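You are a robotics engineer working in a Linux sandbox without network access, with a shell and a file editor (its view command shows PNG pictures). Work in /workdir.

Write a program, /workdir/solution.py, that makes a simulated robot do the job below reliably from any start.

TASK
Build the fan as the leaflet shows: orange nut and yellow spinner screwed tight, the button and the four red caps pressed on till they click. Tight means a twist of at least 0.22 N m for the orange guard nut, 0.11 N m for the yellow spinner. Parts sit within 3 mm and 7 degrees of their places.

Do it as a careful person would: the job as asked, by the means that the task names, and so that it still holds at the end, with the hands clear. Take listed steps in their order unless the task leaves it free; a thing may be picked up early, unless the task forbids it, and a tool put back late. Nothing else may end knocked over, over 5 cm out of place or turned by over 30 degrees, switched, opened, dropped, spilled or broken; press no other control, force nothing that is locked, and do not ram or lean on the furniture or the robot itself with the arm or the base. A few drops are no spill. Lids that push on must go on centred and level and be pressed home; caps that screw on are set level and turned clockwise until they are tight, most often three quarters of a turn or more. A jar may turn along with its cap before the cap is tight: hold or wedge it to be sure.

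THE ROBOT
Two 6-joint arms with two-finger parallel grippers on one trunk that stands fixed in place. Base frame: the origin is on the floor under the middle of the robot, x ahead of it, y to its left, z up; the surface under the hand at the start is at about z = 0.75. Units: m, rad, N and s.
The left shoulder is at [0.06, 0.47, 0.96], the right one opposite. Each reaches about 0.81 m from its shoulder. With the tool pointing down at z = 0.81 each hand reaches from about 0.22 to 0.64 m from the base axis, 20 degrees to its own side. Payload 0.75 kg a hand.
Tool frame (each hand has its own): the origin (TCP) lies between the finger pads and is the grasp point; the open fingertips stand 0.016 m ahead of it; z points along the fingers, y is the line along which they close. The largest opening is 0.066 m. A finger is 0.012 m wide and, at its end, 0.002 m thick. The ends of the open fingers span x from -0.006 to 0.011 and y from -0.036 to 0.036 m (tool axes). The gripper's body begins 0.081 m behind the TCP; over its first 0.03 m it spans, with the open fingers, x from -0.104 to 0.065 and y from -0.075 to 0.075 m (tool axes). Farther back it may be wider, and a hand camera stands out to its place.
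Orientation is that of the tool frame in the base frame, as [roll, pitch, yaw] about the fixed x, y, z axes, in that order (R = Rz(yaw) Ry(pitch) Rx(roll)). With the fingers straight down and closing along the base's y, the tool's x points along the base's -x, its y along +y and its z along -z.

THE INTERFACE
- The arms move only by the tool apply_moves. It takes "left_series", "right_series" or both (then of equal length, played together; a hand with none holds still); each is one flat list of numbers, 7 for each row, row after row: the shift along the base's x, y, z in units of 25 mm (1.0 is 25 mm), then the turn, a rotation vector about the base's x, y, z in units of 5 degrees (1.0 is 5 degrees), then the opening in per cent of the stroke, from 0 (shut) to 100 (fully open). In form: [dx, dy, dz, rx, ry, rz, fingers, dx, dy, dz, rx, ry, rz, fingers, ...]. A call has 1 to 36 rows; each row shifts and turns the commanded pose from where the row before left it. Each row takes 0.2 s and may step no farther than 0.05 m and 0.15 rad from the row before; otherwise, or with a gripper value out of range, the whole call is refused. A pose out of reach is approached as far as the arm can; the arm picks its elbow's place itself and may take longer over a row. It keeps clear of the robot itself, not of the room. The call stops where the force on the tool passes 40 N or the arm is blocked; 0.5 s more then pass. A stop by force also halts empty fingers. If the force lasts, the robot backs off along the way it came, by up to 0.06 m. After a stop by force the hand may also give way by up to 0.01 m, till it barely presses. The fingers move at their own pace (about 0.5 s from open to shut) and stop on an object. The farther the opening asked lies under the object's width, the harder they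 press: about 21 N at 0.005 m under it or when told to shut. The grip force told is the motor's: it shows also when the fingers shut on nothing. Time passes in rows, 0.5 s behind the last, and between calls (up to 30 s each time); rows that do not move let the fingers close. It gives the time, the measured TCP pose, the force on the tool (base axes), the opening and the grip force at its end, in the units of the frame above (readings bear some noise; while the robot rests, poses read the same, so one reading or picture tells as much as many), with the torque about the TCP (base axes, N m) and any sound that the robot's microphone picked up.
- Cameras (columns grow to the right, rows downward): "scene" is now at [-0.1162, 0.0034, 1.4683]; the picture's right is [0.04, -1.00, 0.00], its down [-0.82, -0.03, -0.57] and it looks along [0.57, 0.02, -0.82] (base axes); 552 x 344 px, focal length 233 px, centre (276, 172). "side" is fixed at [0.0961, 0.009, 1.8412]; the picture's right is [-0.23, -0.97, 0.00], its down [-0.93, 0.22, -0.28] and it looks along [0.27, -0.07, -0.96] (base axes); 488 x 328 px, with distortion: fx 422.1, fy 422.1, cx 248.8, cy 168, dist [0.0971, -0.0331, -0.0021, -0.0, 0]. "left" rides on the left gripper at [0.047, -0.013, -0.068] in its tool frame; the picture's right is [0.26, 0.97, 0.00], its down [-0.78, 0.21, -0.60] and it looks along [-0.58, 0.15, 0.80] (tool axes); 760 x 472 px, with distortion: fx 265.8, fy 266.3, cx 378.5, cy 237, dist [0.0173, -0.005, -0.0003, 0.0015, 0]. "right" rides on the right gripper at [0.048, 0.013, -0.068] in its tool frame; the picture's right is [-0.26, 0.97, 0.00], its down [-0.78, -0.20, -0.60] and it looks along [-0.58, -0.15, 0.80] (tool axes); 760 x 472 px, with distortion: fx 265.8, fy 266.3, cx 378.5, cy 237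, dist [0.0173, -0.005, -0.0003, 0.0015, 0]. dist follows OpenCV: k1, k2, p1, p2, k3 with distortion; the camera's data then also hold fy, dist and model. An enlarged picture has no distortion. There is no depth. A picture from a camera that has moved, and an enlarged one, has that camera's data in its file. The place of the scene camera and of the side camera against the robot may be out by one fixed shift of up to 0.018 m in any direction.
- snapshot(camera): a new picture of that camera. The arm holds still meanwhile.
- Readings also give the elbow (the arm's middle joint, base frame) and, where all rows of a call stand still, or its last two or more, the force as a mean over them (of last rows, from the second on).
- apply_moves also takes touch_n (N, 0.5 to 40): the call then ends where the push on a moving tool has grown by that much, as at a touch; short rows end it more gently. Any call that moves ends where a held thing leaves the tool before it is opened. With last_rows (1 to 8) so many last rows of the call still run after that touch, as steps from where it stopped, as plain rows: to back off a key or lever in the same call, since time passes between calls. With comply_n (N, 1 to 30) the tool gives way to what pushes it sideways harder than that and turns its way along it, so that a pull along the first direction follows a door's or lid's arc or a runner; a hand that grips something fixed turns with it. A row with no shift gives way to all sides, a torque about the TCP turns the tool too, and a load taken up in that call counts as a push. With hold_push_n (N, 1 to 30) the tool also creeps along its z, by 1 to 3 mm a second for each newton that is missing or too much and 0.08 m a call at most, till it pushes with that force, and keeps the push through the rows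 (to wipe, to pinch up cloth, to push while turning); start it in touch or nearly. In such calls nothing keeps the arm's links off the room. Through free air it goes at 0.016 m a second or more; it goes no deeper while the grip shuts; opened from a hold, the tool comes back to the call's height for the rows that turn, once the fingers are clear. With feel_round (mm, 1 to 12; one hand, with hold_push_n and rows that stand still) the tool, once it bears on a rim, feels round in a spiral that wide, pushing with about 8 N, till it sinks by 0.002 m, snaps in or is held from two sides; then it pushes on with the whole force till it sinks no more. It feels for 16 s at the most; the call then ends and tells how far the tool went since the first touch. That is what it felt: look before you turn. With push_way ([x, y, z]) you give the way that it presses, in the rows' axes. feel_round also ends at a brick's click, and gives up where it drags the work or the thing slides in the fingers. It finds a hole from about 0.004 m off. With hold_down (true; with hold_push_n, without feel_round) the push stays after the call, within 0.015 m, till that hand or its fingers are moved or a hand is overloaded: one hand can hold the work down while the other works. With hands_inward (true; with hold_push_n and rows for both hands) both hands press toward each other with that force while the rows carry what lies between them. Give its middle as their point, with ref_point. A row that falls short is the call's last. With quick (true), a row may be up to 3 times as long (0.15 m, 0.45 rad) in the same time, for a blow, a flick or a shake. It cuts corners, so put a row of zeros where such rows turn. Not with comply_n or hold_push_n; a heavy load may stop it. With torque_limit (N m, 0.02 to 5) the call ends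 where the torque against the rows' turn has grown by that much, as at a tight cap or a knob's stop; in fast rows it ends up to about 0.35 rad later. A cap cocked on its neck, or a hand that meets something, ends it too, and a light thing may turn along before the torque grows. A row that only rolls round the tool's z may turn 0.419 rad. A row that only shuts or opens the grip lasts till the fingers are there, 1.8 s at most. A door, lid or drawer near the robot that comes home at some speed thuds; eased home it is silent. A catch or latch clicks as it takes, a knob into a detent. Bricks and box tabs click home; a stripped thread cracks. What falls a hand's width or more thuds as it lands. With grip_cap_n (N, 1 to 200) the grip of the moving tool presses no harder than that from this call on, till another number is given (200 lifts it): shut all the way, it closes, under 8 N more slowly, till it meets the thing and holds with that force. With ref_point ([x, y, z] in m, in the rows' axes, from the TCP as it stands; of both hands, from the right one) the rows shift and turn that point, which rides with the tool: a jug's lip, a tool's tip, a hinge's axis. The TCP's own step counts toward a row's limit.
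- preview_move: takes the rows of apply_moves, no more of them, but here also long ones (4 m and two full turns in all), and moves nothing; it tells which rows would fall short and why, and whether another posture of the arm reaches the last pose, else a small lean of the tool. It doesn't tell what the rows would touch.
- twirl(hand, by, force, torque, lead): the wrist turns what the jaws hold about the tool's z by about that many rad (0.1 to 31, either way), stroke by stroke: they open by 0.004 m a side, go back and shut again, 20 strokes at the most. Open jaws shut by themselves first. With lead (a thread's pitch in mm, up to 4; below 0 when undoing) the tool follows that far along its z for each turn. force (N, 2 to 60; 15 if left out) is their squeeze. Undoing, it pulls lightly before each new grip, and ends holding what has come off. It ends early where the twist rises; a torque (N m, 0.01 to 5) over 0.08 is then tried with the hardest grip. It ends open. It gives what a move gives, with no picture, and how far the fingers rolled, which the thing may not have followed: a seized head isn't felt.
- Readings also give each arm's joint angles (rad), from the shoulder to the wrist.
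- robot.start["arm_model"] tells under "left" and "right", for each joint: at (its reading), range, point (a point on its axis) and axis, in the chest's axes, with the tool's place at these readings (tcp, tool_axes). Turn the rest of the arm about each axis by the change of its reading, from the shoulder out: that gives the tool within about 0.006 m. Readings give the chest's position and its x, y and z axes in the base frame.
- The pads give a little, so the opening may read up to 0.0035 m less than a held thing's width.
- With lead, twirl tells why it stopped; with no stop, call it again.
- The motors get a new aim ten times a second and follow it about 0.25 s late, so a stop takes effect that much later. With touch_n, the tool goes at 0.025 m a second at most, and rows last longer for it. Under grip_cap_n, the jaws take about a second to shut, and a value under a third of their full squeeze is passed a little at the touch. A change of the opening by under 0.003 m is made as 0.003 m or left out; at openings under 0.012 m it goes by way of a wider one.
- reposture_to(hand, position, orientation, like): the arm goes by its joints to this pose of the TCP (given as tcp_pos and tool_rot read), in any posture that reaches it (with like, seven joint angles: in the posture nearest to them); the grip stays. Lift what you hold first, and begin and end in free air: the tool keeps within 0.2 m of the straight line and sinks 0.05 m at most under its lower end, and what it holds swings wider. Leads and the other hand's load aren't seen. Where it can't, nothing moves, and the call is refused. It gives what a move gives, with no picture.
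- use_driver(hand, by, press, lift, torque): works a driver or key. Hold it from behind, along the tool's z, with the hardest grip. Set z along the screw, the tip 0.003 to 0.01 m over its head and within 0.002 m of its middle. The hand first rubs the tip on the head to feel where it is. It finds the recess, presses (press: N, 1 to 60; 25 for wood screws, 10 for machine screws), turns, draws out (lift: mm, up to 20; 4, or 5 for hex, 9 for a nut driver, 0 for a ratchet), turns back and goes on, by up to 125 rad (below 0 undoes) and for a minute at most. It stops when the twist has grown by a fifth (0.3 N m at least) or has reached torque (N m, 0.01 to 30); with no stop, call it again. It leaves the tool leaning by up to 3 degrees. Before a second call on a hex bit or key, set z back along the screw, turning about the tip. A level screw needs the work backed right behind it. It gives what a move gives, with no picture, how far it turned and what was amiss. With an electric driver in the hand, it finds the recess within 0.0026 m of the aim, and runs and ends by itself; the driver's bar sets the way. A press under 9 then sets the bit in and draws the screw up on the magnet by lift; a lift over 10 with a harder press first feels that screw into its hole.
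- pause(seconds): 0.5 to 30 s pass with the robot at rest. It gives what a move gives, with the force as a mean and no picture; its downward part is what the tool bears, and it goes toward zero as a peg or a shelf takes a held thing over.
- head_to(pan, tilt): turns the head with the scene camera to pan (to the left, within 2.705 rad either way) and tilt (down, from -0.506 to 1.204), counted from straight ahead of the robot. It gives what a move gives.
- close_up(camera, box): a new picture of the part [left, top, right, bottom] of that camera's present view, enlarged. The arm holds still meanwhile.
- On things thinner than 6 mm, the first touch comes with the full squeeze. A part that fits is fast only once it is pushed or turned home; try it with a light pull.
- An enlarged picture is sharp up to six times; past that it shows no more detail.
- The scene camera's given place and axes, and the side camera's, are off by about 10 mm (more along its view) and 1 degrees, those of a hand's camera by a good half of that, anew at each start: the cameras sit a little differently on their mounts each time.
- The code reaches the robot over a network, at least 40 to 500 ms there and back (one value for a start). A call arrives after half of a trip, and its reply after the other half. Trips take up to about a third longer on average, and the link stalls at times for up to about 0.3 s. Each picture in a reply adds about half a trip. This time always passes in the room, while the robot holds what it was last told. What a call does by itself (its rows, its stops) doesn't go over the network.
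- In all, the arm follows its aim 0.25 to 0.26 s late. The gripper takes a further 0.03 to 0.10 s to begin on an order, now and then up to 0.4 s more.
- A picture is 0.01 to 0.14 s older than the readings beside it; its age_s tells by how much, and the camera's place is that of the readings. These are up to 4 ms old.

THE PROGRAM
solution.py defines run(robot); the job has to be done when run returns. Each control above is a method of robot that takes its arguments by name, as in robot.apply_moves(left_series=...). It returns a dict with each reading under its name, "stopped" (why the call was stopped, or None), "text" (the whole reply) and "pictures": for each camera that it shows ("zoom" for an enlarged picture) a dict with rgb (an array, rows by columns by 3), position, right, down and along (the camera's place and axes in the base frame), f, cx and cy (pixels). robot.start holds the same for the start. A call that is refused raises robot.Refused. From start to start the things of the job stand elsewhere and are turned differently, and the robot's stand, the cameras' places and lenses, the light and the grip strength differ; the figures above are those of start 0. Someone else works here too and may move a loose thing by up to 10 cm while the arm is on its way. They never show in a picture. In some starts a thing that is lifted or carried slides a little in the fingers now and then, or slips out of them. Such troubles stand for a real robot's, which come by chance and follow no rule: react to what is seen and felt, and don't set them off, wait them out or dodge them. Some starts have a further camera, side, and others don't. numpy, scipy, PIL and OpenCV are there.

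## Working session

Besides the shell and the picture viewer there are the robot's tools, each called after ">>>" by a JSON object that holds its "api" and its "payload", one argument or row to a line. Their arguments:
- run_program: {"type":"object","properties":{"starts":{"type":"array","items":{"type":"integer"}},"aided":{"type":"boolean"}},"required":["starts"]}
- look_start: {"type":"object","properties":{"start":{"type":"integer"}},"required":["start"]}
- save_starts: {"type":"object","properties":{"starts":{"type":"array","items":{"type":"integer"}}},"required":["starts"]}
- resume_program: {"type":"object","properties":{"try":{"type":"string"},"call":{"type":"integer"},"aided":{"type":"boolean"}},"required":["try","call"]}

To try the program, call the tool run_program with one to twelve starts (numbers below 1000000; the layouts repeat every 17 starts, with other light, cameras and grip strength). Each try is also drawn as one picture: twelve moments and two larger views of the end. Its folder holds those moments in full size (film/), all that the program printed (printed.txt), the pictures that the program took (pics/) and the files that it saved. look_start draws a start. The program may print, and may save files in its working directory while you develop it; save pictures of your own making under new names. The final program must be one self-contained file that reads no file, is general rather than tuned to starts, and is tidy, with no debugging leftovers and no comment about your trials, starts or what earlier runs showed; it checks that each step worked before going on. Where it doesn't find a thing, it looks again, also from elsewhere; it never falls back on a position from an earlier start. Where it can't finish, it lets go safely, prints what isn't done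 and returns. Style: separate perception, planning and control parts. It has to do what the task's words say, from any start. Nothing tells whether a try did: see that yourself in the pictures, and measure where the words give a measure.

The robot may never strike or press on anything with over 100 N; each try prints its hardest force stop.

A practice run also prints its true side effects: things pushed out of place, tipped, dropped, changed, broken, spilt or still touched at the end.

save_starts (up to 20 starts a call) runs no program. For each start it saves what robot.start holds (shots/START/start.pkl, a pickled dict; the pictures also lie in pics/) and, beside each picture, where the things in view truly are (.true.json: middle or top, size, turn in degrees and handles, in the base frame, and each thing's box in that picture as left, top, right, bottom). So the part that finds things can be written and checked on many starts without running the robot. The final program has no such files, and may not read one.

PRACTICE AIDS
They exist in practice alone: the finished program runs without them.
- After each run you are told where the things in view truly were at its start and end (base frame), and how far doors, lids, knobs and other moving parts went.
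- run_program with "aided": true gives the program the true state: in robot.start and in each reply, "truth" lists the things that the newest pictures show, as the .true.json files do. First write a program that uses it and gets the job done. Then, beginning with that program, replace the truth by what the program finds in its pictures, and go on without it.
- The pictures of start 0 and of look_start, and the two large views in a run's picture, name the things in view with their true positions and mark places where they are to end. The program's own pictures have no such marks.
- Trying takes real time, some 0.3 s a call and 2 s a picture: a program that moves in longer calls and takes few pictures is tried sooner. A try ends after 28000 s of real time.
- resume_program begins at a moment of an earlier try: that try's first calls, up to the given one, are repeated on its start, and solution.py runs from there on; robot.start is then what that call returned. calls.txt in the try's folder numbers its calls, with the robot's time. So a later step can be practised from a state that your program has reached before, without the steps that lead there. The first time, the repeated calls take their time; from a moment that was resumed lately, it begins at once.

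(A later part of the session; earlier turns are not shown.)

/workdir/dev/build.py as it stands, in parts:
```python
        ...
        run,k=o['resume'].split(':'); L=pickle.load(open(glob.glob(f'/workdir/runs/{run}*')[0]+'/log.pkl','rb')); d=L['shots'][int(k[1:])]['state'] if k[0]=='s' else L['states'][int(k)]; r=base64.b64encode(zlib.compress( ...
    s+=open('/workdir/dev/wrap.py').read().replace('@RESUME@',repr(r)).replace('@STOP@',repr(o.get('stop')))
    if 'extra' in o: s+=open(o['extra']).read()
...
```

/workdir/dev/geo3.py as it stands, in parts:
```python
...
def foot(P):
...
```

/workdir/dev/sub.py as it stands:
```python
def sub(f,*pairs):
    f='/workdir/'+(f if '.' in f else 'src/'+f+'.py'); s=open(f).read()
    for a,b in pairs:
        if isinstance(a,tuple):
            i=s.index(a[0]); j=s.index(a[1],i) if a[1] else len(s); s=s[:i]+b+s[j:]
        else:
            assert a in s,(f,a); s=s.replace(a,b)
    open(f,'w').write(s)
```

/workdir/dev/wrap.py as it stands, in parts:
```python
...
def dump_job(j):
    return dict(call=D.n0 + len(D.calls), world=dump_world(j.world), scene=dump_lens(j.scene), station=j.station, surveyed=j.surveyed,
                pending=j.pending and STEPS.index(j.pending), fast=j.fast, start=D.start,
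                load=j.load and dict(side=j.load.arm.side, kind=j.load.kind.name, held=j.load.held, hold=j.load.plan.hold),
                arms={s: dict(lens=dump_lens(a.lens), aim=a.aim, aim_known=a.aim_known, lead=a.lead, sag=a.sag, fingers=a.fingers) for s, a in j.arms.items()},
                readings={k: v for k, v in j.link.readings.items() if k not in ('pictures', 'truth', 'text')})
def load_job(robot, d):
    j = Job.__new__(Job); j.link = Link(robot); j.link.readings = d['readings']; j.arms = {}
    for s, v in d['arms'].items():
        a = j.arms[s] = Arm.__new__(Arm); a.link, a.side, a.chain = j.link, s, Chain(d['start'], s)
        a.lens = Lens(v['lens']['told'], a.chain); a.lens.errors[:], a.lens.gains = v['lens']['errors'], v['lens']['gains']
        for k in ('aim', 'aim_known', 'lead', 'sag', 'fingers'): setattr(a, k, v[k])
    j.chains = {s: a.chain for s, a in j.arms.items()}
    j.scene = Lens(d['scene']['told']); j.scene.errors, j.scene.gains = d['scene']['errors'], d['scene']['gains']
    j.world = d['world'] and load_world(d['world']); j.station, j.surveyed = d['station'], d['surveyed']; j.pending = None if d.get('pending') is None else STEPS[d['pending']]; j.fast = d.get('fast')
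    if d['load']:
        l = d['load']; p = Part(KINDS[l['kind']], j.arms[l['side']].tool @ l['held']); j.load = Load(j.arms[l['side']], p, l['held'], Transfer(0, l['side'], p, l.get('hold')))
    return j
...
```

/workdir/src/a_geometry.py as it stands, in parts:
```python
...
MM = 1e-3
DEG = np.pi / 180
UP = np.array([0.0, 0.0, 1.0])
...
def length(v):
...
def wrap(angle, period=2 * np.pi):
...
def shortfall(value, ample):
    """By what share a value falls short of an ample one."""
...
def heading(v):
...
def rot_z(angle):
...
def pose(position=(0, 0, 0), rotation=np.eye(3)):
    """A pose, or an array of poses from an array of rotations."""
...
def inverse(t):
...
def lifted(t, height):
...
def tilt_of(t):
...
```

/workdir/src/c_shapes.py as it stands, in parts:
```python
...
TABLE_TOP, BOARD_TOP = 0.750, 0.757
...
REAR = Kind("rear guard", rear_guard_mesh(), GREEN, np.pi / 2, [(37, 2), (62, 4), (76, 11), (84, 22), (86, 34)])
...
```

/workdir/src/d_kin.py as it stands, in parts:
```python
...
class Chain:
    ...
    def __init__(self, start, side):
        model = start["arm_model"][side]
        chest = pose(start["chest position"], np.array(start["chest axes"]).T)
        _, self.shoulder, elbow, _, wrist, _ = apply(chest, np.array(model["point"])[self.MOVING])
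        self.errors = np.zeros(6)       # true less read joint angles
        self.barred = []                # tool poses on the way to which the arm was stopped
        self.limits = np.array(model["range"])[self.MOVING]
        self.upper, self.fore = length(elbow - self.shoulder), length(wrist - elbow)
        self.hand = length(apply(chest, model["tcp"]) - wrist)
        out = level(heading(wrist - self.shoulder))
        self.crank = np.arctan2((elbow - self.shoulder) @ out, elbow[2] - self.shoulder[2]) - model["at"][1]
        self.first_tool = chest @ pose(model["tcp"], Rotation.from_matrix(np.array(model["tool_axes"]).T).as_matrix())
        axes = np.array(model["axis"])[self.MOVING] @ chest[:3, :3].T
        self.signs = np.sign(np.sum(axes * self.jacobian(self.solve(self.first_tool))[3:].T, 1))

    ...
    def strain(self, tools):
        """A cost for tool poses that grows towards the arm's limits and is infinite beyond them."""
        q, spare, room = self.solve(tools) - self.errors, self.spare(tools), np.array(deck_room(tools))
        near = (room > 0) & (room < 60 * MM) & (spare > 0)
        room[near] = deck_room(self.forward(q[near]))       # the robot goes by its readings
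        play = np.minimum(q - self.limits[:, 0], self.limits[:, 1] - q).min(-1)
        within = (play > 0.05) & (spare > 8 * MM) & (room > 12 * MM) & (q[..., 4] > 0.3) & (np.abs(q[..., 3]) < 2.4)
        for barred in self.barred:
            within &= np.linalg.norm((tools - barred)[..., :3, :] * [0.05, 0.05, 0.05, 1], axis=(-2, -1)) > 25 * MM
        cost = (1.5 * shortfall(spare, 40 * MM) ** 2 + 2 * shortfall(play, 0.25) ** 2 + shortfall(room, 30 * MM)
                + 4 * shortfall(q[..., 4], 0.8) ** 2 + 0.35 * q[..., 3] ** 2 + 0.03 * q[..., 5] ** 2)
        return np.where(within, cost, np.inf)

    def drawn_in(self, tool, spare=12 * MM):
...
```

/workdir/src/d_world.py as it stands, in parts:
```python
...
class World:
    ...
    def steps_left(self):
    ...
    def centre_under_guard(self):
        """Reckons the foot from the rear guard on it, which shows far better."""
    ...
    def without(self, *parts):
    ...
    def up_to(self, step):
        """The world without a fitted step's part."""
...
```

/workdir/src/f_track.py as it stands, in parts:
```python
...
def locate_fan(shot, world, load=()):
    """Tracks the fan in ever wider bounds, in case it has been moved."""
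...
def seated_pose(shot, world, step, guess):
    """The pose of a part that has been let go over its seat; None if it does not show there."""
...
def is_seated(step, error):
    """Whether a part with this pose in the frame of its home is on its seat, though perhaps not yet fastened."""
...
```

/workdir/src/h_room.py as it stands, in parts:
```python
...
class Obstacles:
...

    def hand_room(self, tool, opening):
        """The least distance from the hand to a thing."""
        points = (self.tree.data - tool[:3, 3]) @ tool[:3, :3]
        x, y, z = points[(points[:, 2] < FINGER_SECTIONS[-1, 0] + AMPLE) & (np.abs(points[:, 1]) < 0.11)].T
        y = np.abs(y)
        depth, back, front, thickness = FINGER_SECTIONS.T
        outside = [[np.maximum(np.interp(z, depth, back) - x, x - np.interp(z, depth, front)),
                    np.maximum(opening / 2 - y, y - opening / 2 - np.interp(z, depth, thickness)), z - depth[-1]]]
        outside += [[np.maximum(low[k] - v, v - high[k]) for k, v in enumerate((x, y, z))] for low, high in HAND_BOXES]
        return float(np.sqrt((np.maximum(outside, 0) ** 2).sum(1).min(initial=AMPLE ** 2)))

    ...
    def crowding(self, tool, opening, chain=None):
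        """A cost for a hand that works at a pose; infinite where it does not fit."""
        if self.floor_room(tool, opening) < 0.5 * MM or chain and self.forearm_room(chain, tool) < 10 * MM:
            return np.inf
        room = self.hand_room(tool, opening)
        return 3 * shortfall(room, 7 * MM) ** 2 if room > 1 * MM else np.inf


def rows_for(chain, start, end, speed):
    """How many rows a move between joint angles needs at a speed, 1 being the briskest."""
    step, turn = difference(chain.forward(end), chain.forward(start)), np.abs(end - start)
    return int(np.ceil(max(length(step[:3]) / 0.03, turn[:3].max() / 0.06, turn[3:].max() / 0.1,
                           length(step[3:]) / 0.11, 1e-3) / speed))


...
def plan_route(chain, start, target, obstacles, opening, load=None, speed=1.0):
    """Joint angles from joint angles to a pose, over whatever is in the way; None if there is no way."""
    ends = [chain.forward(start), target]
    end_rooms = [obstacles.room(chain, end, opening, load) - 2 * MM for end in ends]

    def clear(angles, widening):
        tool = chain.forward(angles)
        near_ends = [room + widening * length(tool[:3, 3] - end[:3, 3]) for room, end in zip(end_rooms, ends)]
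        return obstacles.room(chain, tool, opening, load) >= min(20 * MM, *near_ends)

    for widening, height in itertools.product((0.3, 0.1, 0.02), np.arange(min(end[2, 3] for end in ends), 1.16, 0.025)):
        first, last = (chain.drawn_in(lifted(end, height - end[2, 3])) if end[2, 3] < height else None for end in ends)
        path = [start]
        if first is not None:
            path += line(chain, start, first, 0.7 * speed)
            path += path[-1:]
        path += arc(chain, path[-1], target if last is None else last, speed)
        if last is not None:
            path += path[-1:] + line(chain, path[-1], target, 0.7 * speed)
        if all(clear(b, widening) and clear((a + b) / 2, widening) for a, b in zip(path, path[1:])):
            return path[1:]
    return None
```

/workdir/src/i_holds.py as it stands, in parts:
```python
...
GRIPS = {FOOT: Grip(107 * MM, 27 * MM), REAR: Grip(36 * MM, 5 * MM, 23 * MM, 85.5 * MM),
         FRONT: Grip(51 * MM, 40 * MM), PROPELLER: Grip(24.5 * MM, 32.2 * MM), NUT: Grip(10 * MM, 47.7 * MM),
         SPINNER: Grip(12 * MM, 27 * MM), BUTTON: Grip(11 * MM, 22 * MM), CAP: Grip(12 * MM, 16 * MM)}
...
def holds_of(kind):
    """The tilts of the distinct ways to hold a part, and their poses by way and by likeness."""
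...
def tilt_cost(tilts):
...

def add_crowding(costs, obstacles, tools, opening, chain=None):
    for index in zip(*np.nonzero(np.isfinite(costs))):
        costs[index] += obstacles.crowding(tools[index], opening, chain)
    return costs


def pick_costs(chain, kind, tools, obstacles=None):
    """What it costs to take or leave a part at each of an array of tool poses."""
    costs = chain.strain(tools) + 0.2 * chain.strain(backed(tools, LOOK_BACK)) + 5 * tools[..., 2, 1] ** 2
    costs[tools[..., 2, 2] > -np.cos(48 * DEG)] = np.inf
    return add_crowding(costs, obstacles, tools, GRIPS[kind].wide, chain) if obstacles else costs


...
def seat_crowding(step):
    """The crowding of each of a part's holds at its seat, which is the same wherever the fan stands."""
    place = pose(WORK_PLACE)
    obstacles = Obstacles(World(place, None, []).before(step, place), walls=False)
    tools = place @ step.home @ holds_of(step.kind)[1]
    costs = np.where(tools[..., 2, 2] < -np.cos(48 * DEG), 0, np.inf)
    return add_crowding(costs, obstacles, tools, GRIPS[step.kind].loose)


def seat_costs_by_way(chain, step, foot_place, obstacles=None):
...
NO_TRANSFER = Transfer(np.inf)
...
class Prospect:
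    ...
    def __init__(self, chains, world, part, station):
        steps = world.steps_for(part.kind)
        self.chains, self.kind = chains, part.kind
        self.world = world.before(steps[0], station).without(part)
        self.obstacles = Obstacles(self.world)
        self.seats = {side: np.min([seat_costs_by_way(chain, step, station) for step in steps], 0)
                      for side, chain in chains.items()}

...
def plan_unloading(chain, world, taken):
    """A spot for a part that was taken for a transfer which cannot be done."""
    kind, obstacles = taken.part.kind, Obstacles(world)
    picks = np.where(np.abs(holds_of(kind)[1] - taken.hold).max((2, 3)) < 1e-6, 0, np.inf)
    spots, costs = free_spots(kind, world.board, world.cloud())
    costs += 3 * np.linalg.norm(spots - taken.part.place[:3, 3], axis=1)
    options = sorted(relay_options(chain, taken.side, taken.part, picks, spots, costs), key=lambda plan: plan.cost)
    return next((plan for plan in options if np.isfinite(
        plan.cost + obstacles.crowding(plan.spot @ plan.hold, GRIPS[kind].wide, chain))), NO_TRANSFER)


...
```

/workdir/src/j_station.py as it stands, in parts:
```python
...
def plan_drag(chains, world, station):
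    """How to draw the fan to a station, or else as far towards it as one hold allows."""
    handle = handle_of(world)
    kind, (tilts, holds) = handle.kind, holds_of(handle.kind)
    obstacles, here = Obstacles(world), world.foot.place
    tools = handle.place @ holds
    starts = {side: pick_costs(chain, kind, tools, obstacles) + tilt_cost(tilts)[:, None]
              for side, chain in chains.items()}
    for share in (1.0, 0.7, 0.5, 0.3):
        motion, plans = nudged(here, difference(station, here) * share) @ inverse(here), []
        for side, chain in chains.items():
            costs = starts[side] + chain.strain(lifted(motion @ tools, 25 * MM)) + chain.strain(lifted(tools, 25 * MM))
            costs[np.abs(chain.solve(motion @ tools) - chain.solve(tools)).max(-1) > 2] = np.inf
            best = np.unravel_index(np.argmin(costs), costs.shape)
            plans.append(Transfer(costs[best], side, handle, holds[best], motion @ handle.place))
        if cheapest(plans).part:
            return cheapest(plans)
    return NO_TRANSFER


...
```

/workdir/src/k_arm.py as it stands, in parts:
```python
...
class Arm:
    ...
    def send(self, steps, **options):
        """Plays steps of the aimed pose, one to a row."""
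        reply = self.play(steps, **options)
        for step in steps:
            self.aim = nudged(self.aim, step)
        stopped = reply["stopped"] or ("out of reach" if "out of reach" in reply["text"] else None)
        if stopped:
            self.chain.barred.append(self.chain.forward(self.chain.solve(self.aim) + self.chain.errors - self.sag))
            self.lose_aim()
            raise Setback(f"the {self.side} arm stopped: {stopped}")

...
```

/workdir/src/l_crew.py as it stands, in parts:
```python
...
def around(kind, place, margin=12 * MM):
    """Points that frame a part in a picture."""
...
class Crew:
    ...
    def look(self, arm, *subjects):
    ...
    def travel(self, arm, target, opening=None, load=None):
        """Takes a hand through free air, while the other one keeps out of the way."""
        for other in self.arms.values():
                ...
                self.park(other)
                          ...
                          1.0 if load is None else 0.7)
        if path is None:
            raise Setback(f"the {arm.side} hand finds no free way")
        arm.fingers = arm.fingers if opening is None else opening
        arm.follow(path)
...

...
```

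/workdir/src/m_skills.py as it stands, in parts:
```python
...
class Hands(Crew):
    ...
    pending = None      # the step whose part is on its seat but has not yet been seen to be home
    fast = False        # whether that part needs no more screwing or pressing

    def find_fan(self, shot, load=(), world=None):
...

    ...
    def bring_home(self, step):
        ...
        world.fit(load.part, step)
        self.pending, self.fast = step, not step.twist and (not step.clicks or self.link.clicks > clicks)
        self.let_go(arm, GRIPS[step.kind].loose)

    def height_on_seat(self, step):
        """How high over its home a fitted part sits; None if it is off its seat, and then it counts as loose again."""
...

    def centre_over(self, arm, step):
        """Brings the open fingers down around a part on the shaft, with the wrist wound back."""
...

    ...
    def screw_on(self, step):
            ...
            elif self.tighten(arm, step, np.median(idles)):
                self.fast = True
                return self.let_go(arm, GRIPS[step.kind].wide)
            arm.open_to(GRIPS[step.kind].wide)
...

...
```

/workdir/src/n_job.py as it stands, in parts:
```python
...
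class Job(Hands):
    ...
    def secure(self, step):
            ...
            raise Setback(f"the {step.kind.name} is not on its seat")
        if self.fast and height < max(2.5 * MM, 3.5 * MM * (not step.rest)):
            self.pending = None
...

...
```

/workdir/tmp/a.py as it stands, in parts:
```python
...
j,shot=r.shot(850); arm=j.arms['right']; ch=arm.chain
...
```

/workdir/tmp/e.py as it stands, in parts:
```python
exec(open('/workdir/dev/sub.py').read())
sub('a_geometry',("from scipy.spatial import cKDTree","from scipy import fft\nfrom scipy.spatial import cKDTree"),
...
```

```bash
cd /workdir; cat > tmp/ed.py <<'EOF'
exec(open('/workdir/dev/sub.py').read())
sub('d_kin',
('''        for barred in self.barred:
            within &= np.linalg.norm((tools - barred)[..., :3, :] * [0.05, 0.05, 0.05, 1], axis=(-2, -1)) > 25 * MM
''',''),
('''        return np.where(within, cost, np.inf)
''','''        for failed in self.failed:
            cost = cost + 10 * shortfall(np.linalg.norm((tools - failed) * [0.1, 0.1, 0.1, 1], axis=(-2, -1)), 70 * MM)
        return np.where(within, cost, np.inf)
'''),
("self.barred = []                # tool poses on the way to which the arm was stopped", "self.failed = []                # tool poses that the arm has failed to get to"))
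sub('k_arm', ("self.chain.barred", "self.chain.failed"))
sub('l_crew', ('''        if path is None:
''','''        if path is None:
            arm.chain.failed.append(target)
'''))
sub('h_room',
('''    def hand_room(self, tool, opening):
        """The least distance from the hand to a thing."""
        points = (self.tree.data - tool[:3, 3]) @ tool[:3, :3]
''','''    def hand_room(self, tool, opening, cloud=None):
        """The least distance from the hand to a thing."""
        points = ((self.tree.data if cloud is None else cloud) - tool[:3, 3]) @ tool[:3, :3]
'''),
(('''        room = self.hand_room(tool, opening)
''',"def rows_for"), '''        room = self.hand_room(tool, opening)
        if room > 1 * MM and tool[2, 3] < BOARD_TOP + 0.07:     # the way down may lead past something that overhangs
            above = min(self.hand_room(lifted(tool, height), opening, self.high) for height in (0.035, 0.07, 0.11))
            room = min(room, above / 2 - 3 * MM)
        return 3 * shortfall(room, 7 * MM) ** 2 if room > 1 * MM else np.inf


'''),
("    def clear(angles, widening):", "    def clear(angles, margin):"),
("room + widening * length(", "room + 20 * (margin - 6 * MM) * length("),
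("min(20 * MM, *near_ends)", "min(margin, *near_ends)"),
("    for widening, height in itertools.product((0.3, 0.1, 0.02), np.arange(min(end[2, 3] for end in ends), 1.16, 0.025)):",
 "    heights = np.arange(min(end[2, 3] for end in ends), 1.16, 0.025)\n    for margin, height in itertools.product((20 * MM, 12 * MM, 6 * MM), heights):"),
("clear(b, widening) and clear((a + b) / 2, widening)", "clear(b, margin) and clear((a + b) / 2, margin)"))
sub('i_holds',
(("def add_crowding", "def pick_costs"), '''def add_crowding(costs, obstacles, tools, opening, chain=None):
    """Adds the crowding to the costs of tool poses, leaving out those that cannot be the least in their row."""
    sums = np.full(costs.shape, np.inf)
    for row in np.ndindex(costs.shape[:-1]):
        for k in np.argsort(costs[row]):
            if costs[row][k] >= sums[row].min():
                break
            sums[row][k] = costs[row][k] + obstacles.crowding(tools[row][k], opening, chain)
    return sums


'''),
('''    tools = place @ step.home @ holds_of(step.kind)[1]
    costs = np.where(tools[..., 2, 2] < -np.cos(48 * DEG), 0, np.inf)
    return add_crowding(costs, obstacles, tools, GRIPS[step.kind].loose)
''','''    return np.array([[obstacles.crowding(tool, GRIPS[step.kind].loose) if tilt_of(tool) > 132 * DEG else np.inf
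                      for tool in way] for way in place @ step.home @ holds_of(step.kind)[1]])
'''),
('''        self.world = world.before(steps[0], station).without(part)
''','''        due = steps[0] is world.steps_left[0] and station is world.foot.place
        self.world = (world if due else world.before(steps[0], station)).without(part)
'''),
("seat_costs_by_way(chain, step, station) for step in steps], 0)", "seat_costs_by_way(chain, step, station, self.obstacles) for step in steps], 0)"),
("obstacles.crowding(plan.spot @ plan.hold, GRIPS[kind].wide, chain))), NO_TRANSFER)", "obstacles.crowding(plan.spot @ plan.hold, GRIPS[kind].wide, chain))), NO_TRANSFER)"))
sub('j_station',
("    starts = {side: pick_costs(chain, kind, tools, obstacles) + tilt_cost(tilts)[:, None]", "    starts = {side: pick_costs(chain, kind, tools[:, :, None], obstacles)[..., 0] + tilt_cost(tilts)[:, None]"))
sub('m_skills',
("    fast = False        # whether that part needs no more screwing or pressing\n", "    fastened = 0        # 1 once that part has been pressed or screwed on, more if it needs nothing else for sure\n"),
("        self.pending, self.fast = step, not step.twist and (not step.clicks or self.link.clicks > clicks)\n", "        self.pending, self.fastened = step, 2 * (not step.rest or step.clicks and self.link.clicks > clicks)\n"),
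("                self.fast = True\n", "                self.fastened += 1\n"),
("        self.fast = True\n", "        self.fastened += 1 + (self.link.clicks > clicks)\n"),
(("    def height_on_seat", "    def centre_over"), '''    def error_on_seat(self, arm, step):
        """Measures a fitted part. Gives its pose in the frame of its home, or None if it does not show there."""
        part, below = self.world.fitted[step], self.world.up_to(step)
        shot, before = self.look(arm, around(step.kind, part.place, 15 * MM)), below.foot.place
        if not locate_fan(shot, below, [part]):
            return None
        seat = below.seat(step)
        over = inverse(seat) @ below.foot.place @ inverse(before) @ part.place
        place = seated_pose(shot, below, step, seat @ pose(over[2, 3] * UP, rot_z(heading(over[:3, 0]))))
        part.place = seat @ over if place is None else place
        return None if place is None else inverse(seat) @ place

    def height_on_seat(self, step):
        """How high over its home a fitted part sits; None if it is off its seat, and then it counts as loose again."""
        part = self.world.fitted[step]
        for eye in (self.eye_on, self.bring_eye_to):
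            error = self.error_on_seat(eye(part), step)
            if error is not None and (is_seated(step, error) or self.fastened and step.rest):
                if step.kind is REAR:
                    self.world.centre_under_guard()
                return error[2, 3]
        self.world.loose += [part] * (error is not None)
        del self.world.fitted[step]
        return None

'''))
sub('n_job', ("        if self.fast and height < max(2.5 * MM, 3.5 * MM * (not step.rest)):", "        if self.fastened > (height > 2.5 * MM):"))
sub('dev/wrap.py', ("fast=j.fast", "fast=j.fastened"), ("j.fast = d.get('fast')", "j.fastened = int(d.get('fast') or 0)"))
EOF
python tmp/ed.py; python tmp/a.py | head -3 | cut -c1-250;  python dev/build.py 'stop=D.setbacks>=4 or len(D.states)>16' resume=056_start0:8; time python dev/plan1.py 0 2>&1 | tail -20
```

```text
2.2596168518066406 [0.3 0.2 0.8]
left [inf inf inf inf inf 4.1 3.  2.  1.3 0.7 0.4 0.3 0.7 0.3 0.3 0.5 1.  1.5 2.4 3.2 inf inf inf inf inf] [inf inf inf inf inf 4.1 3.  2.  1.3 0.7 0.4 0.3 0.7 0.3 0.3 0.5 1.  1.5 2.3 3.2 inf inf inf inf inf]
right [inf inf inf inf inf inf inf inf inf  3. inf inf inf inf inf inf inf inf inf inf inf inf inf inf inf] [inf inf inf inf inf inf inf inf inf inf inf inf inf inf inf inf inf inf inf inf inf inf inf inf inf]
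resume at call 835
2908 lines
0 199s S(358,-35 d193 a18 L587 R527) butto:r t-8 c0.2 spinn:r t0 c0.2->(465,-190) cap:r t-90 c19.4->(319,-204)L cap:r t58 c7.2->(525,-250) foot:r t28 c1.5->(358,-35) rear :l t0 c0.0 nut:r t8 c0.0 prope:l t15 c0.3 spinn:r t0 c0.0 front:r t8 c0.8 cap:r t0 c0.0 cap:r t-15 c0.7 cap:r t-15 c1.3 cap:r t-8 c0.2
real	3m19.150s
user	3m5.745s
sys	0m12.667s
```

>>> {"api": "resume_program", "payload": {
  "try": "056_start0",
  "call": 835,
  "aided": true
}}

```text
start 0: the program ran to its end; ended at 1394 s after 86 calls; force stops 0; side effects: none; picture: runs/057_start0/film.png
truly, at the start (base frame, m): fan foot with motor middle [0.523, -0.029, 0.835], turned -69.0 degrees; rear guard middle [0.5, 0.31, 0.785], turned -90.0 degrees; blue propeller middle [0.37, 0.165, 0.771], turned -90.0 degrees; front guard middle [0.471, -0.379, 0.785], turned -17.0 degrees; black push button middle [0.455, -0.199, 0.766], turned 150.0 degrees; orange guard nut middle [0.57, -0.19, 0.764], turned 85.0 degrees; yellow spinner middle [0.291, -0.168, 0.768], turned 87.0 degrees; red guard cap middle [0.275, -0.148, 0.758], turned 86.0 degrees; red guard cap middle [0.311, -0.371, 0.766], turned 111.0 degrees; red guard cap middle [0.39, -0.234, 0.766], turned 35.0 degrees; red guard cap middle [0.314, -0.29, 0.766], turned 68.0 degrees; fan parts board middle [0.445, 0.01, 0.754], turned -90.0 degrees; desk fan leaflet middle [0.766, 0.008, 0.883], turned -95.0 degrees
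truly, at the end (base frame, m): fan foot with motor middle [0.368, -0.051, 0.835], turned -69.0 degrees; rear guard middle [0.396, -0.042, 0.88], turned -70.0 degrees; blue propeller middle [0.396, -0.042, 0.888], turned -23.0 degrees; front guard middle [0.395, -0.042, 0.922], turned 20.0 degrees; black push button middle [0.302, -0.077, 0.788], turned -68.0 degrees; orange guard nut middle [0.396, -0.042, 0.862], turned 116.0 degrees; yellow spinner middle [0.396, -0.042, 0.913], turned 99.0 degrees; red guard cap middle [0.275, -0.148, 0.758], turned 88.0 degrees; red guard cap middle [0.486, -0.084, 0.908], turned -109.0 degrees; red guard cap middle [0.354, -0.132, 0.908], turned -88.0 degrees; red guard cap middle [0.438, 0.048, 0.908], turned -15.0 degrees; clothes peg jaw middle [0.5, -0.679, 0.86], turned to -0.0 degrees (shut 0.0, open 18.0); clothes peg middle [0.511, -0.679, 0.86], turned -89.0 degrees; clothes peg jaw middle [0.538, -0.679, 0.86], turned to -0.0 degrees (shut 0.0, open 18.0); clothes peg middle [0.549, -0.679, 0.86], turned -92.0 degrees; clothes peg jaw middle [0.583, -0.68, 0.86], turned to -0.0 degrees (shut 0.0, open 18.0)
truly, parts that move: clothes peg jaw turns from 0 (shut) to 18 (open) degrees: -0 at the start, -0 to -0 on the way, -0 at the end; clothes peg jaw turns from 0 (shut) to 18 (open) degrees: -0 at the start, -0 to -0 on the way, -0 at the end; clothes peg jaw turns from 0 (shut) to 18 (open) degrees: -0 at the start, -0 to -0 on the way, -0 at the end; clothes peg jaw turns from 0 (shut) to 18 (open) degrees: -0 at the start, -0 to -0 on the way, -0 at the end; tumble dryer water tank slides from 0 (shut) to 200 (open) mm: 0 at the start, 0 to 0 on the way, 0 at the end; clothes peg jaw turns from 0 (shut) to 18 (open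) degrees: -0 at the start, -0 to -0 on the way, -0 at the end; clothes peg jaw turns from 0 (shut) to 18 (open) degrees: -0 at the start, -0 to -0 on the way, -0 at the end
907 Setback: no way is found to fit the cap.
913 Setback: no way is found to fit the cap.
917 Setback: no way is found to fit the cap.
921 Setback: no way is found to fit the cap.
halted
calls 86 cpu 23 wall 241
```

```bash
cd /workdir; python dev/build.py 'stop=D.setbacks>=4 or len(D.states)>45'
```

```text
2908 lines
```

>>> {"api": "run_program", "payload": {
  "starts": [0,1,3,4,5,6,7,8],
  "aided": true
}}

```text
start 0: the program ran to its end; ended at 1003 s after 581 calls; force stops 0; side effects: none; picture: runs/058_start0/film.png
truly, at the start (base frame, m): fan foot with motor middle [0.523, -0.029, 0.835], turned -69.0 degrees; rear guard middle [0.5, 0.31, 0.785], turned -90.0 degrees; blue propeller middle [0.37, 0.165, 0.771], turned -90.0 degrees; front guard middle [0.471, -0.379, 0.785], turned -17.0 degrees; black push button middle [0.455, -0.199, 0.766], turned 150.0 degrees; orange guard nut middle [0.57, -0.19, 0.764], turned 85.0 degrees; yellow spinner middle [0.291, -0.168, 0.768], turned 87.0 degrees; red guard cap middle [0.275, -0.148, 0.758], turned 86.0 degrees; red guard cap middle [0.311, -0.371, 0.766], turned 111.0 degrees; red guard cap middle [0.39, -0.234, 0.766], turned 35.0 degrees; red guard cap middle [0.314, -0.29, 0.766], turned 68.0 degrees; fan parts board middle [0.445, 0.01, 0.754], turned -90.0 degrees; desk fan leaflet middle [0.766, 0.008, 0.883], turned -95.0 degrees
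truly, at the end (base frame, m): fan foot with motor middle [0.367, -0.051, 0.835], turned -40.0 degrees; rear guard middle [0.387, -0.028, 0.88], turned -130.0 degrees; blue propeller middle [0.387, -0.029, 0.888], turned -37.0 degrees; front guard middle [0.471, -0.379, 0.785], turned -17.0 degrees; black push button middle [0.323, -0.106, 0.788], turned -45.0 degrees; orange guard nut middle [0.387, -0.029, 0.862], turned 90.0 degrees; yellow spinner middle [0.387, -0.029, 0.913], turned 62.0 degrees; red guard cap middle [0.33, -0.226, 0.766], turned 58.0 degrees; red guard cap middle [0.311, -0.371, 0.766], turned 111.0 degrees; red guard cap middle [0.39, -0.234, 0.766], turned 35.0 degrees; red guard cap middle [0.314, -0.29, 0.766], turned 68.0 degrees; fan parts board middle [0.445, 0.01, 0.754], turned -90.0 degrees; desk fan leaflet middle [0.766, 0.008, 0.883], turned -95.0 degrees
truly, parts that move: clothes peg jaw turns from 0 (shut) to 18 (open) degrees: -0 at the start, -0 to -0 on the way, -0 at the end; clothes peg jaw turns from 0 (shut) to 18 (open) degrees: -0 at the start, -0 to -0 on the way, -0 at the end; clothes peg jaw turns from 0 (shut) to 18 (open) degrees: -0 at the start, -0 to -0 on the way, -0 at the end; clothes peg jaw turns from 0 (shut) to 18 (open) degrees: -0 at the start, -0 to -0 on the way, -0 at the end
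66 Setback: the cap is not where it was.
491 Setback: the right arm stopped: stopped in row 13 (right hand): the held thing left the tool; the commanded pose is now the measured one.
550 Setback: the right arm stopped: stopped in row 6 (right hand): the held thing left the tool; the commanded pose is now the measured one.
577 Setback: the right arm stopped: stopped in row 6 (right hand): the held thing left the tool; the commanded pose is now the measured one.
halted
calls 581 cpu 272 wall 1281

start 1: the program ran to its end; ended at 1411 s after 754 calls; force stops 0; side effects: none; picture: runs/058_start1/film.png
truly, at the start (base frame, m): fan foot with motor middle [0.57, 0.133, 0.835], turned 93.0 degrees; rear guard middle [0.55, 0.46, 0.785], turned -90.0 degrees; blue propeller middle [0.42, 0.315, 0.771], turned -90.0 degrees; front guard middle [0.55, -0.14, 0.785], turned -90.0 degrees; black push button middle [0.343, 0.2, 0.766], turned 129.0 degrees; orange guard nut middle [0.585, 0.018, 0.764], turned 38.0 degrees; yellow spinner middle [0.343, -0.16, 0.768], turned -38.0 degrees; red guard cap middle [0.319, -0.048, 0.758], turned 94.0 degrees; red guard cap middle [0.474, -0.284, 0.759], turned 68.0 degrees; red guard cap middle [0.378, -0.098, 0.766], turned -32.0 degrees; red guard cap middle [0.418, -0.171, 0.766], turned -108.0 degrees; fan parts board middle [0.495, 0.16, 0.754], turned -90.0 degrees
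truly, at the end (base frame, m): fan foot with motor middle [0.428, 0.098, 0.835], turned 67.0 degrees; rear guard middle [0.401, 0.112, 0.88], turned -113.0 degrees; blue propeller middle [0.401, 0.112, 0.888], turned -127.0 degrees; front guard middle [0.4, 0.112, 0.922], turned -23.0 degrees; black push button middle [0.493, 0.071, 0.788], turned 133.0 degrees; orange guard nut middle [0.401, 0.111, 0.862], turned 70.0 degrees; yellow spinner middle [0.401, 0.111, 0.913], turned -38.0 degrees; red guard cap middle [0.493, 0.148, 0.908], turned 95.0 degrees; red guard cap middle [0.474, -0.284, 0.759], turned 68.0 degrees; red guard cap middle [0.364, 0.204, 0.908], turned -78.0 degrees; red guard cap middle [0.418, -0.171, 0.766], turned -108.0 degrees; fan parts board middle [0.495, 0.16, 0.754], turned -90.0 degrees; clothes peg jaw middle [0.55, -0.529, 0.86], turned to -0.0 degrees (shut 0.0, open 18.0); clothes peg middle [0.561, -0.529, 0.86], turned -89.0 degrees; clothes peg middle [0.549, -0.618, 0.86], turned -85.0 degrees; clothes peg jaw middle [0.589, -0.529, 0.86], turned to -0.0 degrees (shut 0.0, open 18.0)
truly, parts that move: clothes peg jaw turns from 0 (shut) to 18 (open) degrees: -0 at the start, -0 to -0 on the way, -0 at the end; tumble dryer water tank slides from 0 (shut) to 200 (open) mm: 0 at the start, 0 to 0 on the way, 0 at the end; clothes peg jaw turns from 0 (shut) to 18 (open) degrees: -0 at the start, -0 to -0 on the way, -0 at the end; clothes peg jaw turns from 0 (shut) to 18 (open) degrees: -0 at the start, -0 to -0 on the way, -0 at the end; clothes peg jaw turns from 0 (shut) to 18 (open) degrees: -0 at the start, -0 to -0 on the way, -0 at the end; clothes peg jaw turns from 0 (shut) to 18 (open) degrees: -0 at the start,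 -0 to -0 on the way, -0 at the end; clothes peg jaw turns from 0 (shut) to 18 (open) degrees: -0 at the start, -0 to -0 on the way, -0 at the end
677 Setback: the cap is not where it was.
halted
calls 754 cpu 219 wall 1446

start 3: the program ran to its end; ended at 992 s after 627 calls; force stops 0; side effects: none; picture: runs/058_start3/film.png
truly, at the start (base frame, m): fan foot with motor middle [0.504, 0.065, 0.835], turned -90.0 degrees; rear guard middle [0.548, 0.363, 0.785], turned -90.0 degrees; blue propeller middle [0.418, 0.218, 0.771], turned -90.0 degrees; front guard middle [0.572, -0.278, 0.785], turned 94.0 degrees; black push button middle [0.355, 0.096, 0.766], turned -53.0 degrees; orange guard nut middle [0.626, -0.086, 0.764], turned -125.0 degrees; yellow spinner middle [0.375, -0.058, 0.768], turned -64.0 degrees; red guard cap middle [0.329, -0.35, 0.759], turned -158.0 degrees; red guard cap middle [0.355, -0.191, 0.766], turned -153.0 degrees; red guard cap middle [0.441, -0.319, 0.766], turned 178.0 degrees; red guard cap middle [0.398, -0.313, 0.766], turned 8.0 degrees; fan parts board middle [0.494, 0.063, 0.754], turned -90.0 degrees
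truly, at the end (base frame, m): fan foot with motor middle [0.382, -0.05, 0.835], turned -118.0 degrees; rear guard middle [0.407, -0.065, 0.879], turned 151.0 degrees; blue propeller middle [0.408, -0.065, 0.888], turned -41.0 degrees; front guard middle [0.407, -0.072, 0.922], turned 73.0 degrees; black push button middle [0.32, -0.019, 0.786], turned -139.0 degrees; orange guard nut middle [0.407, -0.065, 0.862], turned 148.0 degrees; yellow spinner middle [0.407, -0.065, 0.913], turned -4.0 degrees; red guard cap middle [0.329, -0.35, 0.759], turned -158.0 degrees; red guard cap middle [0.355, -0.191, 0.766], turned -153.0 degrees; red guard cap middle [0.441, -0.319, 0.766], turned 178.0 degrees; red guard cap middle [0.398, -0.313, 0.766], turned 8.0 degrees; clothes peg jaw middle [0.55, -0.629, 0.86], turned to -0.0 degrees (shut 0.0, open 18.0); clothes peg middle [0.561, -0.629, 0.86], turned -89.0 degrees; clothes peg jaw middle [0.588, -0.629, 0.86], turned to -0.0 degrees (shut 0.0, open 18.0); clothes peg middle [0.599, -0.629, 0.86], turned -92.0 degrees; clothes peg middle [0.549, -0.718, 0.86], turned -85.0 degrees
truly, parts that move: clothes peg jaw turns from 0 (shut) to 18 (open) degrees: -0 at the start, -0 to -0 on the way, -0 at the end; clothes peg jaw turns from 0 (shut) to 18 (open) degrees: -0 at the start, -0 to -0 on the way, -0 at the end; clothes peg jaw turns from 0 (shut) to 18 (open) degrees: -0 at the start, -0 to -0 on the way, -0 at the end; clothes peg jaw turns from 0 (shut) to 18 (open) degrees: -0 at the start, -0 to -0 on the way, -0 at the end; tumble dryer water tank slides from 0 (shut) to 200 (open) mm: 0 at the start, 0 to 0 on the way, 0 at the end; clothes peg jaw turns from 0 (shut) to 18 (open) degrees: -0 at the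 start, -0 to -0 on the way, -0 at the end; clothes peg jaw turns from 0 (shut) to 18 (open) degrees: -0 at the start, -0 to -0 on the way, -0 at the end; clothes peg jaw turns from 0 (shut) to 18 (open) degrees: -0 at the start, -0 to -0 on the way, -0 at the end
110 Setback: the fingers shut to 0 mm on the spinner.
559 Setback: the front guard is not on its seat.
593 Setback: the front guard is nowhere to be seen.
627 Setback: the front guard is nowhere to be seen.
halted
calls 627 cpu 128 wall 1067

start 4: the program ran to its end; ended at 773 s after 490 calls; force stops 0; side effects: none; picture: runs/058_start4/film.png
truly, at the start (base frame, m): fan foot with motor middle [0.537, 0.087, 0.835], turned 96.0 degrees; rear guard middle [0.496, 0.5, 0.785], turned -175.0 degrees; blue propeller middle [0.37, 0.265, 0.771], turned -90.0 degrees; front guard middle [0.51, -0.21, 0.785], turned 144.0 degrees; black push button middle [0.282, -0.082, 0.763], turned 0.0 degrees; orange guard nut middle [0.543, -0.03, 0.764], turned -18.0 degrees; yellow spinner middle [0.306, 0.034, 0.768], turned 176.0 degrees; red guard cap middle [0.359, 0.158, 0.766], turned -150.0 degrees; red guard cap middle [0.306, -0.304, 0.758], turned -12.0 degrees; red guard cap middle [0.324, -0.145, 0.766], turned -147.0 degrees; red guard cap middle [0.35, -0.323, 0.759], turned -161.0 degrees; fan parts board middle [0.445, 0.11, 0.754], turned -90.0 degrees; clothes peg jaw middle [0.5, -0.579, 0.86], turned to -0.0 degrees (shut 0.0, open 18.0)
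truly, at the end (base frame, m): fan foot with motor middle [0.386, 0.049, 0.835], turned 52.0 degrees; rear guard middle [0.364, 0.068, 0.88], turned 141.0 degrees; blue propeller middle [0.364, 0.068, 0.889], turned -141.0 degrees; front guard middle [0.51, -0.21, 0.785], turned 144.0 degrees; black push button middle [0.443, 0.006, 0.788], turned -94.0 degrees; orange guard nut middle [0.364, 0.068, 0.862], turned -19.0 degrees; yellow spinner middle [0.356, 0.118, 0.887], turned -65.0 degrees; red guard cap middle [0.505, 0.226, 0.766], turned -134.0 degrees; red guard cap middle [0.326, -0.213, 0.766], turned -77.0 degrees; red guard cap middle [0.324, -0.145, 0.766], turned -147.0 degrees; red guard cap middle [0.35, -0.323, 0.759], turned -161.0 degrees; fan parts board middle [0.445, 0.11, 0.754], turned -90.0 degrees; clothes peg jaw middle [0.5, -0.579, 0.86], turned to -0.0 degrees (shut 0.0, open 18.0); desk fan leaflet middle [0.771, 0.074, 0.883], turned -84.0 degrees; clothes peg middle [0.511, -0.579, 0.86], turned -89.0 degrees; clothes peg jaw middle [0.538, -0.579, 0.86], turned to -0.0 degrees (shut 0.0, open 18.0)
truly, parts that move: clothes peg jaw turns from 0 (shut) to 18 (open) degrees: -0 at the start, -0 to -0 on the way, -0 at the end; clothes peg jaw turns from 0 (shut) to 18 (open) degrees: -0 at the start, -0 to -0 on the way, -0 at the end; clothes peg jaw turns from 0 (shut) to 18 (open) degrees: -0 at the start, -0 to -0 on the way, -0 at the end; clothes peg jaw turns from 0 (shut) to 18 (open) degrees: -0 at the start, -0 to -0 on the way, -0 at the end; clothes peg jaw turns from 0 (shut) to 18 (open) degrees: -0 at the start, -0 to -0 on the way, -0 at the end; clothes peg jaw turns from 0 (shut) to 18 (open) degrees: -0 at the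 start, -0 to -0 on the way, -0 at the end; tumble dryer water tank slides from 0 (shut) to 200 (open) mm: 0 at the start, 0 to 0 on the way, 0 at the end
466 Setback: the spinner is not on its seat.
474 Setback: the spinner is not where it was.
482 Setback: the spinner is not where it was.
490 Setback: the spinner is not where it was.
halted
calls 490 cpu 199 wall 1133

start 5: the program ran to its end; ended at 742 s after 453 calls; force stops 0; side effects: none; picture: runs/058_start5/film.png
truly, at the start (base frame, m): fan foot with motor middle [0.53, 0.045, 0.835], turned -88.0 degrees; rear guard middle [0.6, 0.36, 0.785], turned -90.0 degrees; blue propeller middle [0.47, 0.215, 0.771], turned -90.0 degrees; front guard middle [0.6, -0.24, 0.785], turned -90.0 degrees; black push button middle [0.412, -0.086, 0.766], turned 163.0 degrees; orange guard nut middle [0.67, -0.108, 0.764], turned 105.0 degrees; yellow spinner middle [0.572, -0.115, 0.768], turned -73.0 degrees; red guard cap middle [0.396, -0.299, 0.766], turned 127.0 degrees; red guard cap middle [0.439, -0.306, 0.766], turned 59.0 degrees; red guard cap middle [0.486, -0.261, 0.766], turned -147.0 degrees; red guard cap middle [0.474, -0.204, 0.766], turned 80.0 degrees; fan parts board middle [0.545, 0.06, 0.754], turned -90.0 degrees
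truly, at the end (base frame, m): fan foot with motor middle [0.434, -0.077, 0.835], turned -110.0 degrees; rear guard middle [0.461, -0.089, 0.879], turned -111.0 degrees; blue propeller middle [0.47, 0.215, 0.771], turned -90.0 degrees; front guard middle [0.611, -0.396, 0.783], turned -59.0 degrees; black push button middle [0.368, -0.054, 0.786], turned -159.0 degrees; orange guard nut middle [0.461, -0.089, 0.862], turned -7.0 degrees; yellow spinner middle [0.427, 0.107, 0.768], turned -28.0 degrees; red guard cap middle [0.396, -0.299, 0.766], turned 127.0 degrees; red guard cap middle [0.439, -0.306, 0.766], turned 59.0 degrees; red guard cap middle [0.486, -0.261, 0.766], turned -147.0 degrees; red guard cap middle [0.431, -0.256, 0.766], turned 80.0 degrees; fan parts board middle [0.545, 0.06, 0.754], turned -90.0 degrees; desk fan leaflet middle [0.871, 0.01, 0.883], turned -78.0 degrees
truly, parts that move: clothes peg jaw turns from 0 (shut) to 18 (open) degrees: -0 at the start, -0 to -0 on the way, -0 at the end; clothes peg jaw turns from 0 (shut) to 18 (open) degrees: -0 at the start, -0 to -0 on the way, -0 at the end; clothes peg jaw turns from 0 (shut) to 18 (open) degrees: -0 at the start, -0 to -0 on the way, -0 at the end; clothes peg jaw turns from 0 (shut) to 18 (open) degrees: -0 at the start, -0 to -0 on the way, -0 at the end; tumble dryer water tank slides from 0 (shut) to 200 (open) mm: 0 at the start, 0 to 0 on the way, 0 at the end; clothes peg jaw turns from 0 (shut) to 18 (open) degrees: -0 at the start, -0 to -0 on the way, -0 at the end
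256 Setback: the rear guard is not where it was.
379 Setback: the fingers did not get round the nut.
423 Setback: the right arm stopped: stopped in row 12 (right hand): the held thing left the tool; the commanded pose is now the measured one.
449 Setback: the right arm stopped: stopped in row 11 (right hand): the held thing left the tool; the commanded pose is now the measured one.
halted
calls 453 cpu 137 wall 916

start 6: the program ran to its end; ended at 1435 s after 750 calls; force stops 0; side effects: none; picture: runs/058_start6/film.png
truly, at the start (base frame, m): fan foot with motor middle [0.456, -0.039, 0.835], turned -90.0 degrees; rear guard middle [0.544, 0.177, 0.785], turned 1.0 degrees; blue propeller middle [0.37, 0.115, 0.771], turned -90.0 degrees; front guard middle [0.473, -0.449, 0.785], turned -76.0 degrees; black push button middle [0.296, -0.074, 0.766], turned 90.0 degrees; orange guard nut middle [0.515, -0.185, 0.764], turned -90.0 degrees; yellow spinner middle [0.3, -0.12, 0.768], turned 161.0 degrees; red guard cap middle [0.302, -0.23, 0.766], turned -113.0 degrees; red guard cap middle [0.424, -0.306, 0.766], turned -49.0 degrees; red guard cap middle [0.306, -0.434, 0.766], turned 41.0 degrees; red guard cap middle [0.315, -0.476, 0.759], turned -70.0 degrees; fan parts board middle [0.445, -0.04, 0.754], turned -90.0 degrees; desk fan leaflet middle [0.766, -0.059, 0.883], turned -89.0 degrees
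truly, at the end (base frame, m): fan foot with motor middle [0.327, -0.063, 0.834], turned -107.0 degrees; rear guard middle [0.354, -0.073, 0.879], turned -106.0 degrees; blue propeller middle [0.353, -0.073, 0.888], turned -47.0 degrees; front guard middle [0.352, -0.073, 0.922], turned -16.0 degrees; black push button middle [0.26, -0.044, 0.786], turned 126.0 degrees; orange guard nut middle [0.354, -0.073, 0.862], turned -57.0 degrees; yellow spinner middle [0.353, -0.073, 0.913], turned 160.0 degrees; red guard cap middle [0.302, -0.229, 0.766], turned -113.0 degrees; red guard cap middle [0.13, -0.161, 0.054], turned -15.0 degrees; red guard cap middle [0.267, -0.12, 0.906], turned -113.0 degrees; red guard cap middle [0.381, -0.173, 0.765], turned -54.0 degrees; fan parts board middle [0.445, -0.039, 0.754], turned -90.0 degrees
truly, parts that move: clothes peg jaw turns from 0 (shut) to 18 (open) degrees: -0 at the start, -0 to -0 on the way, -0 at the end; clothes peg jaw turns from 0 (shut) to 18 (open) degrees: -0 at the start, -0 to -0 on the way, -0 at the end; clothes peg jaw turns from 0 (shut) to 18 (open) degrees: -0 at the start, -0 to -0 on the way, -0 at the end; tumble dryer water tank slides from 0 (shut) to 200 (open) mm: 0 at the start, 0 to 0 on the way, 0 at the end; clothes peg jaw turns from 0 (shut) to 18 (open) degrees: -0 at the start, -0 to -0 on the way, -0 at the end; clothes peg jaw turns from 0 (shut) to 18 (open) degrees: -0 at the start, -0 to -0 on the way, -0 at the end; clothes peg jaw turns from 0 (shut) to 18 (open) degrees: -0 at the start, -0 to -0 on the way, -0 at the end
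562 Setback: the cap is not on its seat.
679 Setback: the cap is not on its seat.
717 Setback: the cap is not where it was.
750 Setback: the cap is not where it was.
halted
calls 750 cpu 131 wall 1318

start 7: the program ran to its end; ended at 1025 s after 629 calls; force stops 0; side effects: none; picture: runs/058_start7/film.png
truly, at the start (base frame, m): fan foot with motor middle [0.486, 0.095, 0.835], turned 82.0 degrees; rear guard middle [0.55, 0.41, 0.785], turned -90.0 degrees; blue propeller middle [0.42, 0.265, 0.771], turned -90.0 degrees; front guard middle [0.621, -0.241, 0.784], turned -127.0 degrees; black push button middle [0.466, -0.029, 0.766], turned -123.0 degrees; orange guard nut middle [0.586, -0.041, 0.764], turned -114.0 degrees; yellow spinner middle [0.378, -0.093, 0.768], turned 105.0 degrees; red guard cap middle [0.346, -0.211, 0.766], turned -108.0 degrees; red guard cap middle [0.376, -0.31, 0.758], turned -5.0 degrees; red guard cap middle [0.47, -0.122, 0.766], turned -161.0 degrees; red guard cap middle [0.437, -0.265, 0.766], turned 79.0 degrees; fan parts board middle [0.495, 0.11, 0.754], turned -90.0 degrees
truly, at the end (base frame, m): fan foot with motor middle [0.434, -0.082, 0.835], turned 58.0 degrees; rear guard middle [0.409, -0.066, 0.88], turned -122.0 degrees; blue propeller middle [0.41, -0.065, 0.888], turned 148.0 degrees; front guard middle [0.621, -0.241, 0.784], turned -127.0 degrees; black push button middle [0.494, -0.119, 0.788], turned -155.0 degrees; orange guard nut middle [0.409, -0.065, 0.862], turned -75.0 degrees; yellow spinner middle [0.37, -0.066, 0.869], turned -111.0 degrees; red guard cap middle [0.346, -0.211, 0.766], turned -108.0 degrees; red guard cap middle [0.374, -0.25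, 0.766], turned 32.0 degrees; red guard cap middle [0.476, -0.229, 0.766], turned -161.0 degrees; red guard cap middle [0.437, -0.265, 0.766], turned 79.0 degrees; clothes peg jaw middle [0.55, -0.579, 0.86], turned to -0.0 degrees (shut 0.0, open 18.0); clothes peg middle [0.561, -0.579, 0.86], turned -89.0 degrees; clothes peg middle [0.549, -0.668, 0.86], turned -85.0 degrees; clothes peg jaw middle [0.588, -0.579, 0.86], turned to -0.0 degrees (shut 0.0, open 18.0); clothes peg middle [0.599, -0.579, 0.86], turned -92.0 degrees
truly, parts that move: clothes peg jaw turns from 0 (shut) to 18 (open) degrees: -0 at the start, -0 to -0 on the way, -0 at the end; clothes peg jaw turns from 0 (shut) to 18 (open) degrees: -0 at the start, -0 to -0 on the way, -0 at the end; clothes peg jaw turns from 0 (shut) to 18 (open) degrees: -0 at the start, -0 to -0 on the way, -0 at the end; clothes peg jaw turns from 0 (shut) to 18 (open) degrees: -0 at the start, -0 to -0 on the way, -0 at the end; clothes peg jaw turns from 0 (shut) to 18 (open) degrees: -0 at the start, -0 to -0 on the way, -0 at the end; clothes peg jaw turns from 0 (shut) to 18 (open) degrees: -0 at the start, -0 to -0 on the way, -0 at the end; clothes peg jaw turns from 0 (shut) to 18 (open) degrees: -0 at the start, -0 to -0 on the way, -0 at the end; tumble dryer water tank slides from 0 (shut) to 200 (open) mm: 0 at the start, 0 to 0 on the way, 0 at the end
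328 Setback: the rear guard is not on its seat.
561 Setback: the spinner is not on its seat.
595 Setback: the spinner is nowhere to be seen.
629 Setback: the spinner is nowhere to be seen.
halted
calls 629 cpu 314 wall 1335

start 8: the program ran to its end; ended at 942 s after 585 calls; force stops 1, the hardest at 40 N; side effects: none; picture: runs/058_start8/film.png
truly, at the start (base frame, m): fan foot with motor middle [0.556, 0.011, 0.835], turned -90.0 degrees; rear guard middle [0.599, 0.362, 0.785], turned 86.0 degrees; blue propeller middle [0.47, 0.165, 0.771], turned -90.0 degrees; front guard middle [0.636, -0.346, 0.785], turned 18.0 degrees; black push button middle [0.497, -0.133, 0.766], turned 62.0 degrees; orange guard nut middle [0.615, -0.135, 0.764], turned -90.0 degrees; yellow spinner middle [0.431, -0.159, 0.768], turned 33.0 degrees; red guard cap middle [0.563, -0.173, 0.766], turned 160.0 degrees; red guard cap middle [0.409, -0.264, 0.766], turned -123.0 degrees; red guard cap middle [0.401, -0.23, 0.766], turned -170.0 degrees; red guard cap middle [0.464, -0.384, 0.766], turned 78.0 degrees; fan parts board middle [0.545, 0.01, 0.754], turned -90.0 degrees
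truly, at the end (base frame, m): fan foot with motor middle [0.432, -0.066, 0.835], turned -128.0 degrees; rear guard middle [0.455, -0.085, 0.88], turned -38.0 degrees; blue propeller middle [0.454, -0.085, 0.888], turned -21.0 degrees; front guard middle [0.637, -0.346, 0.785], turned 18.0 degrees; black push button middle [0.375, -0.024, 0.788], turned -8.0 degrees; orange guard nut middle [0.454, -0.085, 0.862], turned -103.0 degrees; yellow spinner middle [0.454, -0.085, 0.914], turned 59.0 degrees; red guard cap middle [0.55, -0.232, 0.766], turned 160.0 degrees; red guard cap middle [0.409, -0.264, 0.766], turned -123.0 degrees; red guard cap middle [0.401, -0.23, 0.766], turned -170.0 degrees; red guard cap middle [0.464, -0.384, 0.766], turned 78.0 degrees; fan parts board middle [0.545, 0.01, 0.754], turned -90.0 degrees
truly, parts that move: clothes peg jaw turns from 0 (shut) to 18 (open) degrees: -0 at the start, -0 to -0 on the way, -0 at the end; clothes peg jaw turns from 0 (shut) to 18 (open) degrees: -0 at the start, -0 to -0 on the way, -0 at the end; clothes peg jaw turns from 0 (shut) to 18 (open) degrees: -0 at the start, -0 to -0 on the way, -0 at the end; tumble dryer water tank slides from 0 (shut) to 200 (open) mm: 0 at the start, 0 to 0 on the way, 0 at the end; clothes peg jaw turns from 0 (shut) to 18 (open) degrees: -0 at the start, -0 to -0 on the way, -0 at the end
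217 Setback: the left arm stopped: stopped in row 2 (left hand): the force on the tool passed its limit at 40 N (the readings are from after the stop); the commanded pose is now the measured one.
329 Setback: the right arm stopped: out of reach.
544 Setback: the fingers did not get round the spinner.
581 Setback: the fingers did not get round the spinner.
halted
calls 585 cpu 101 wall 917
```

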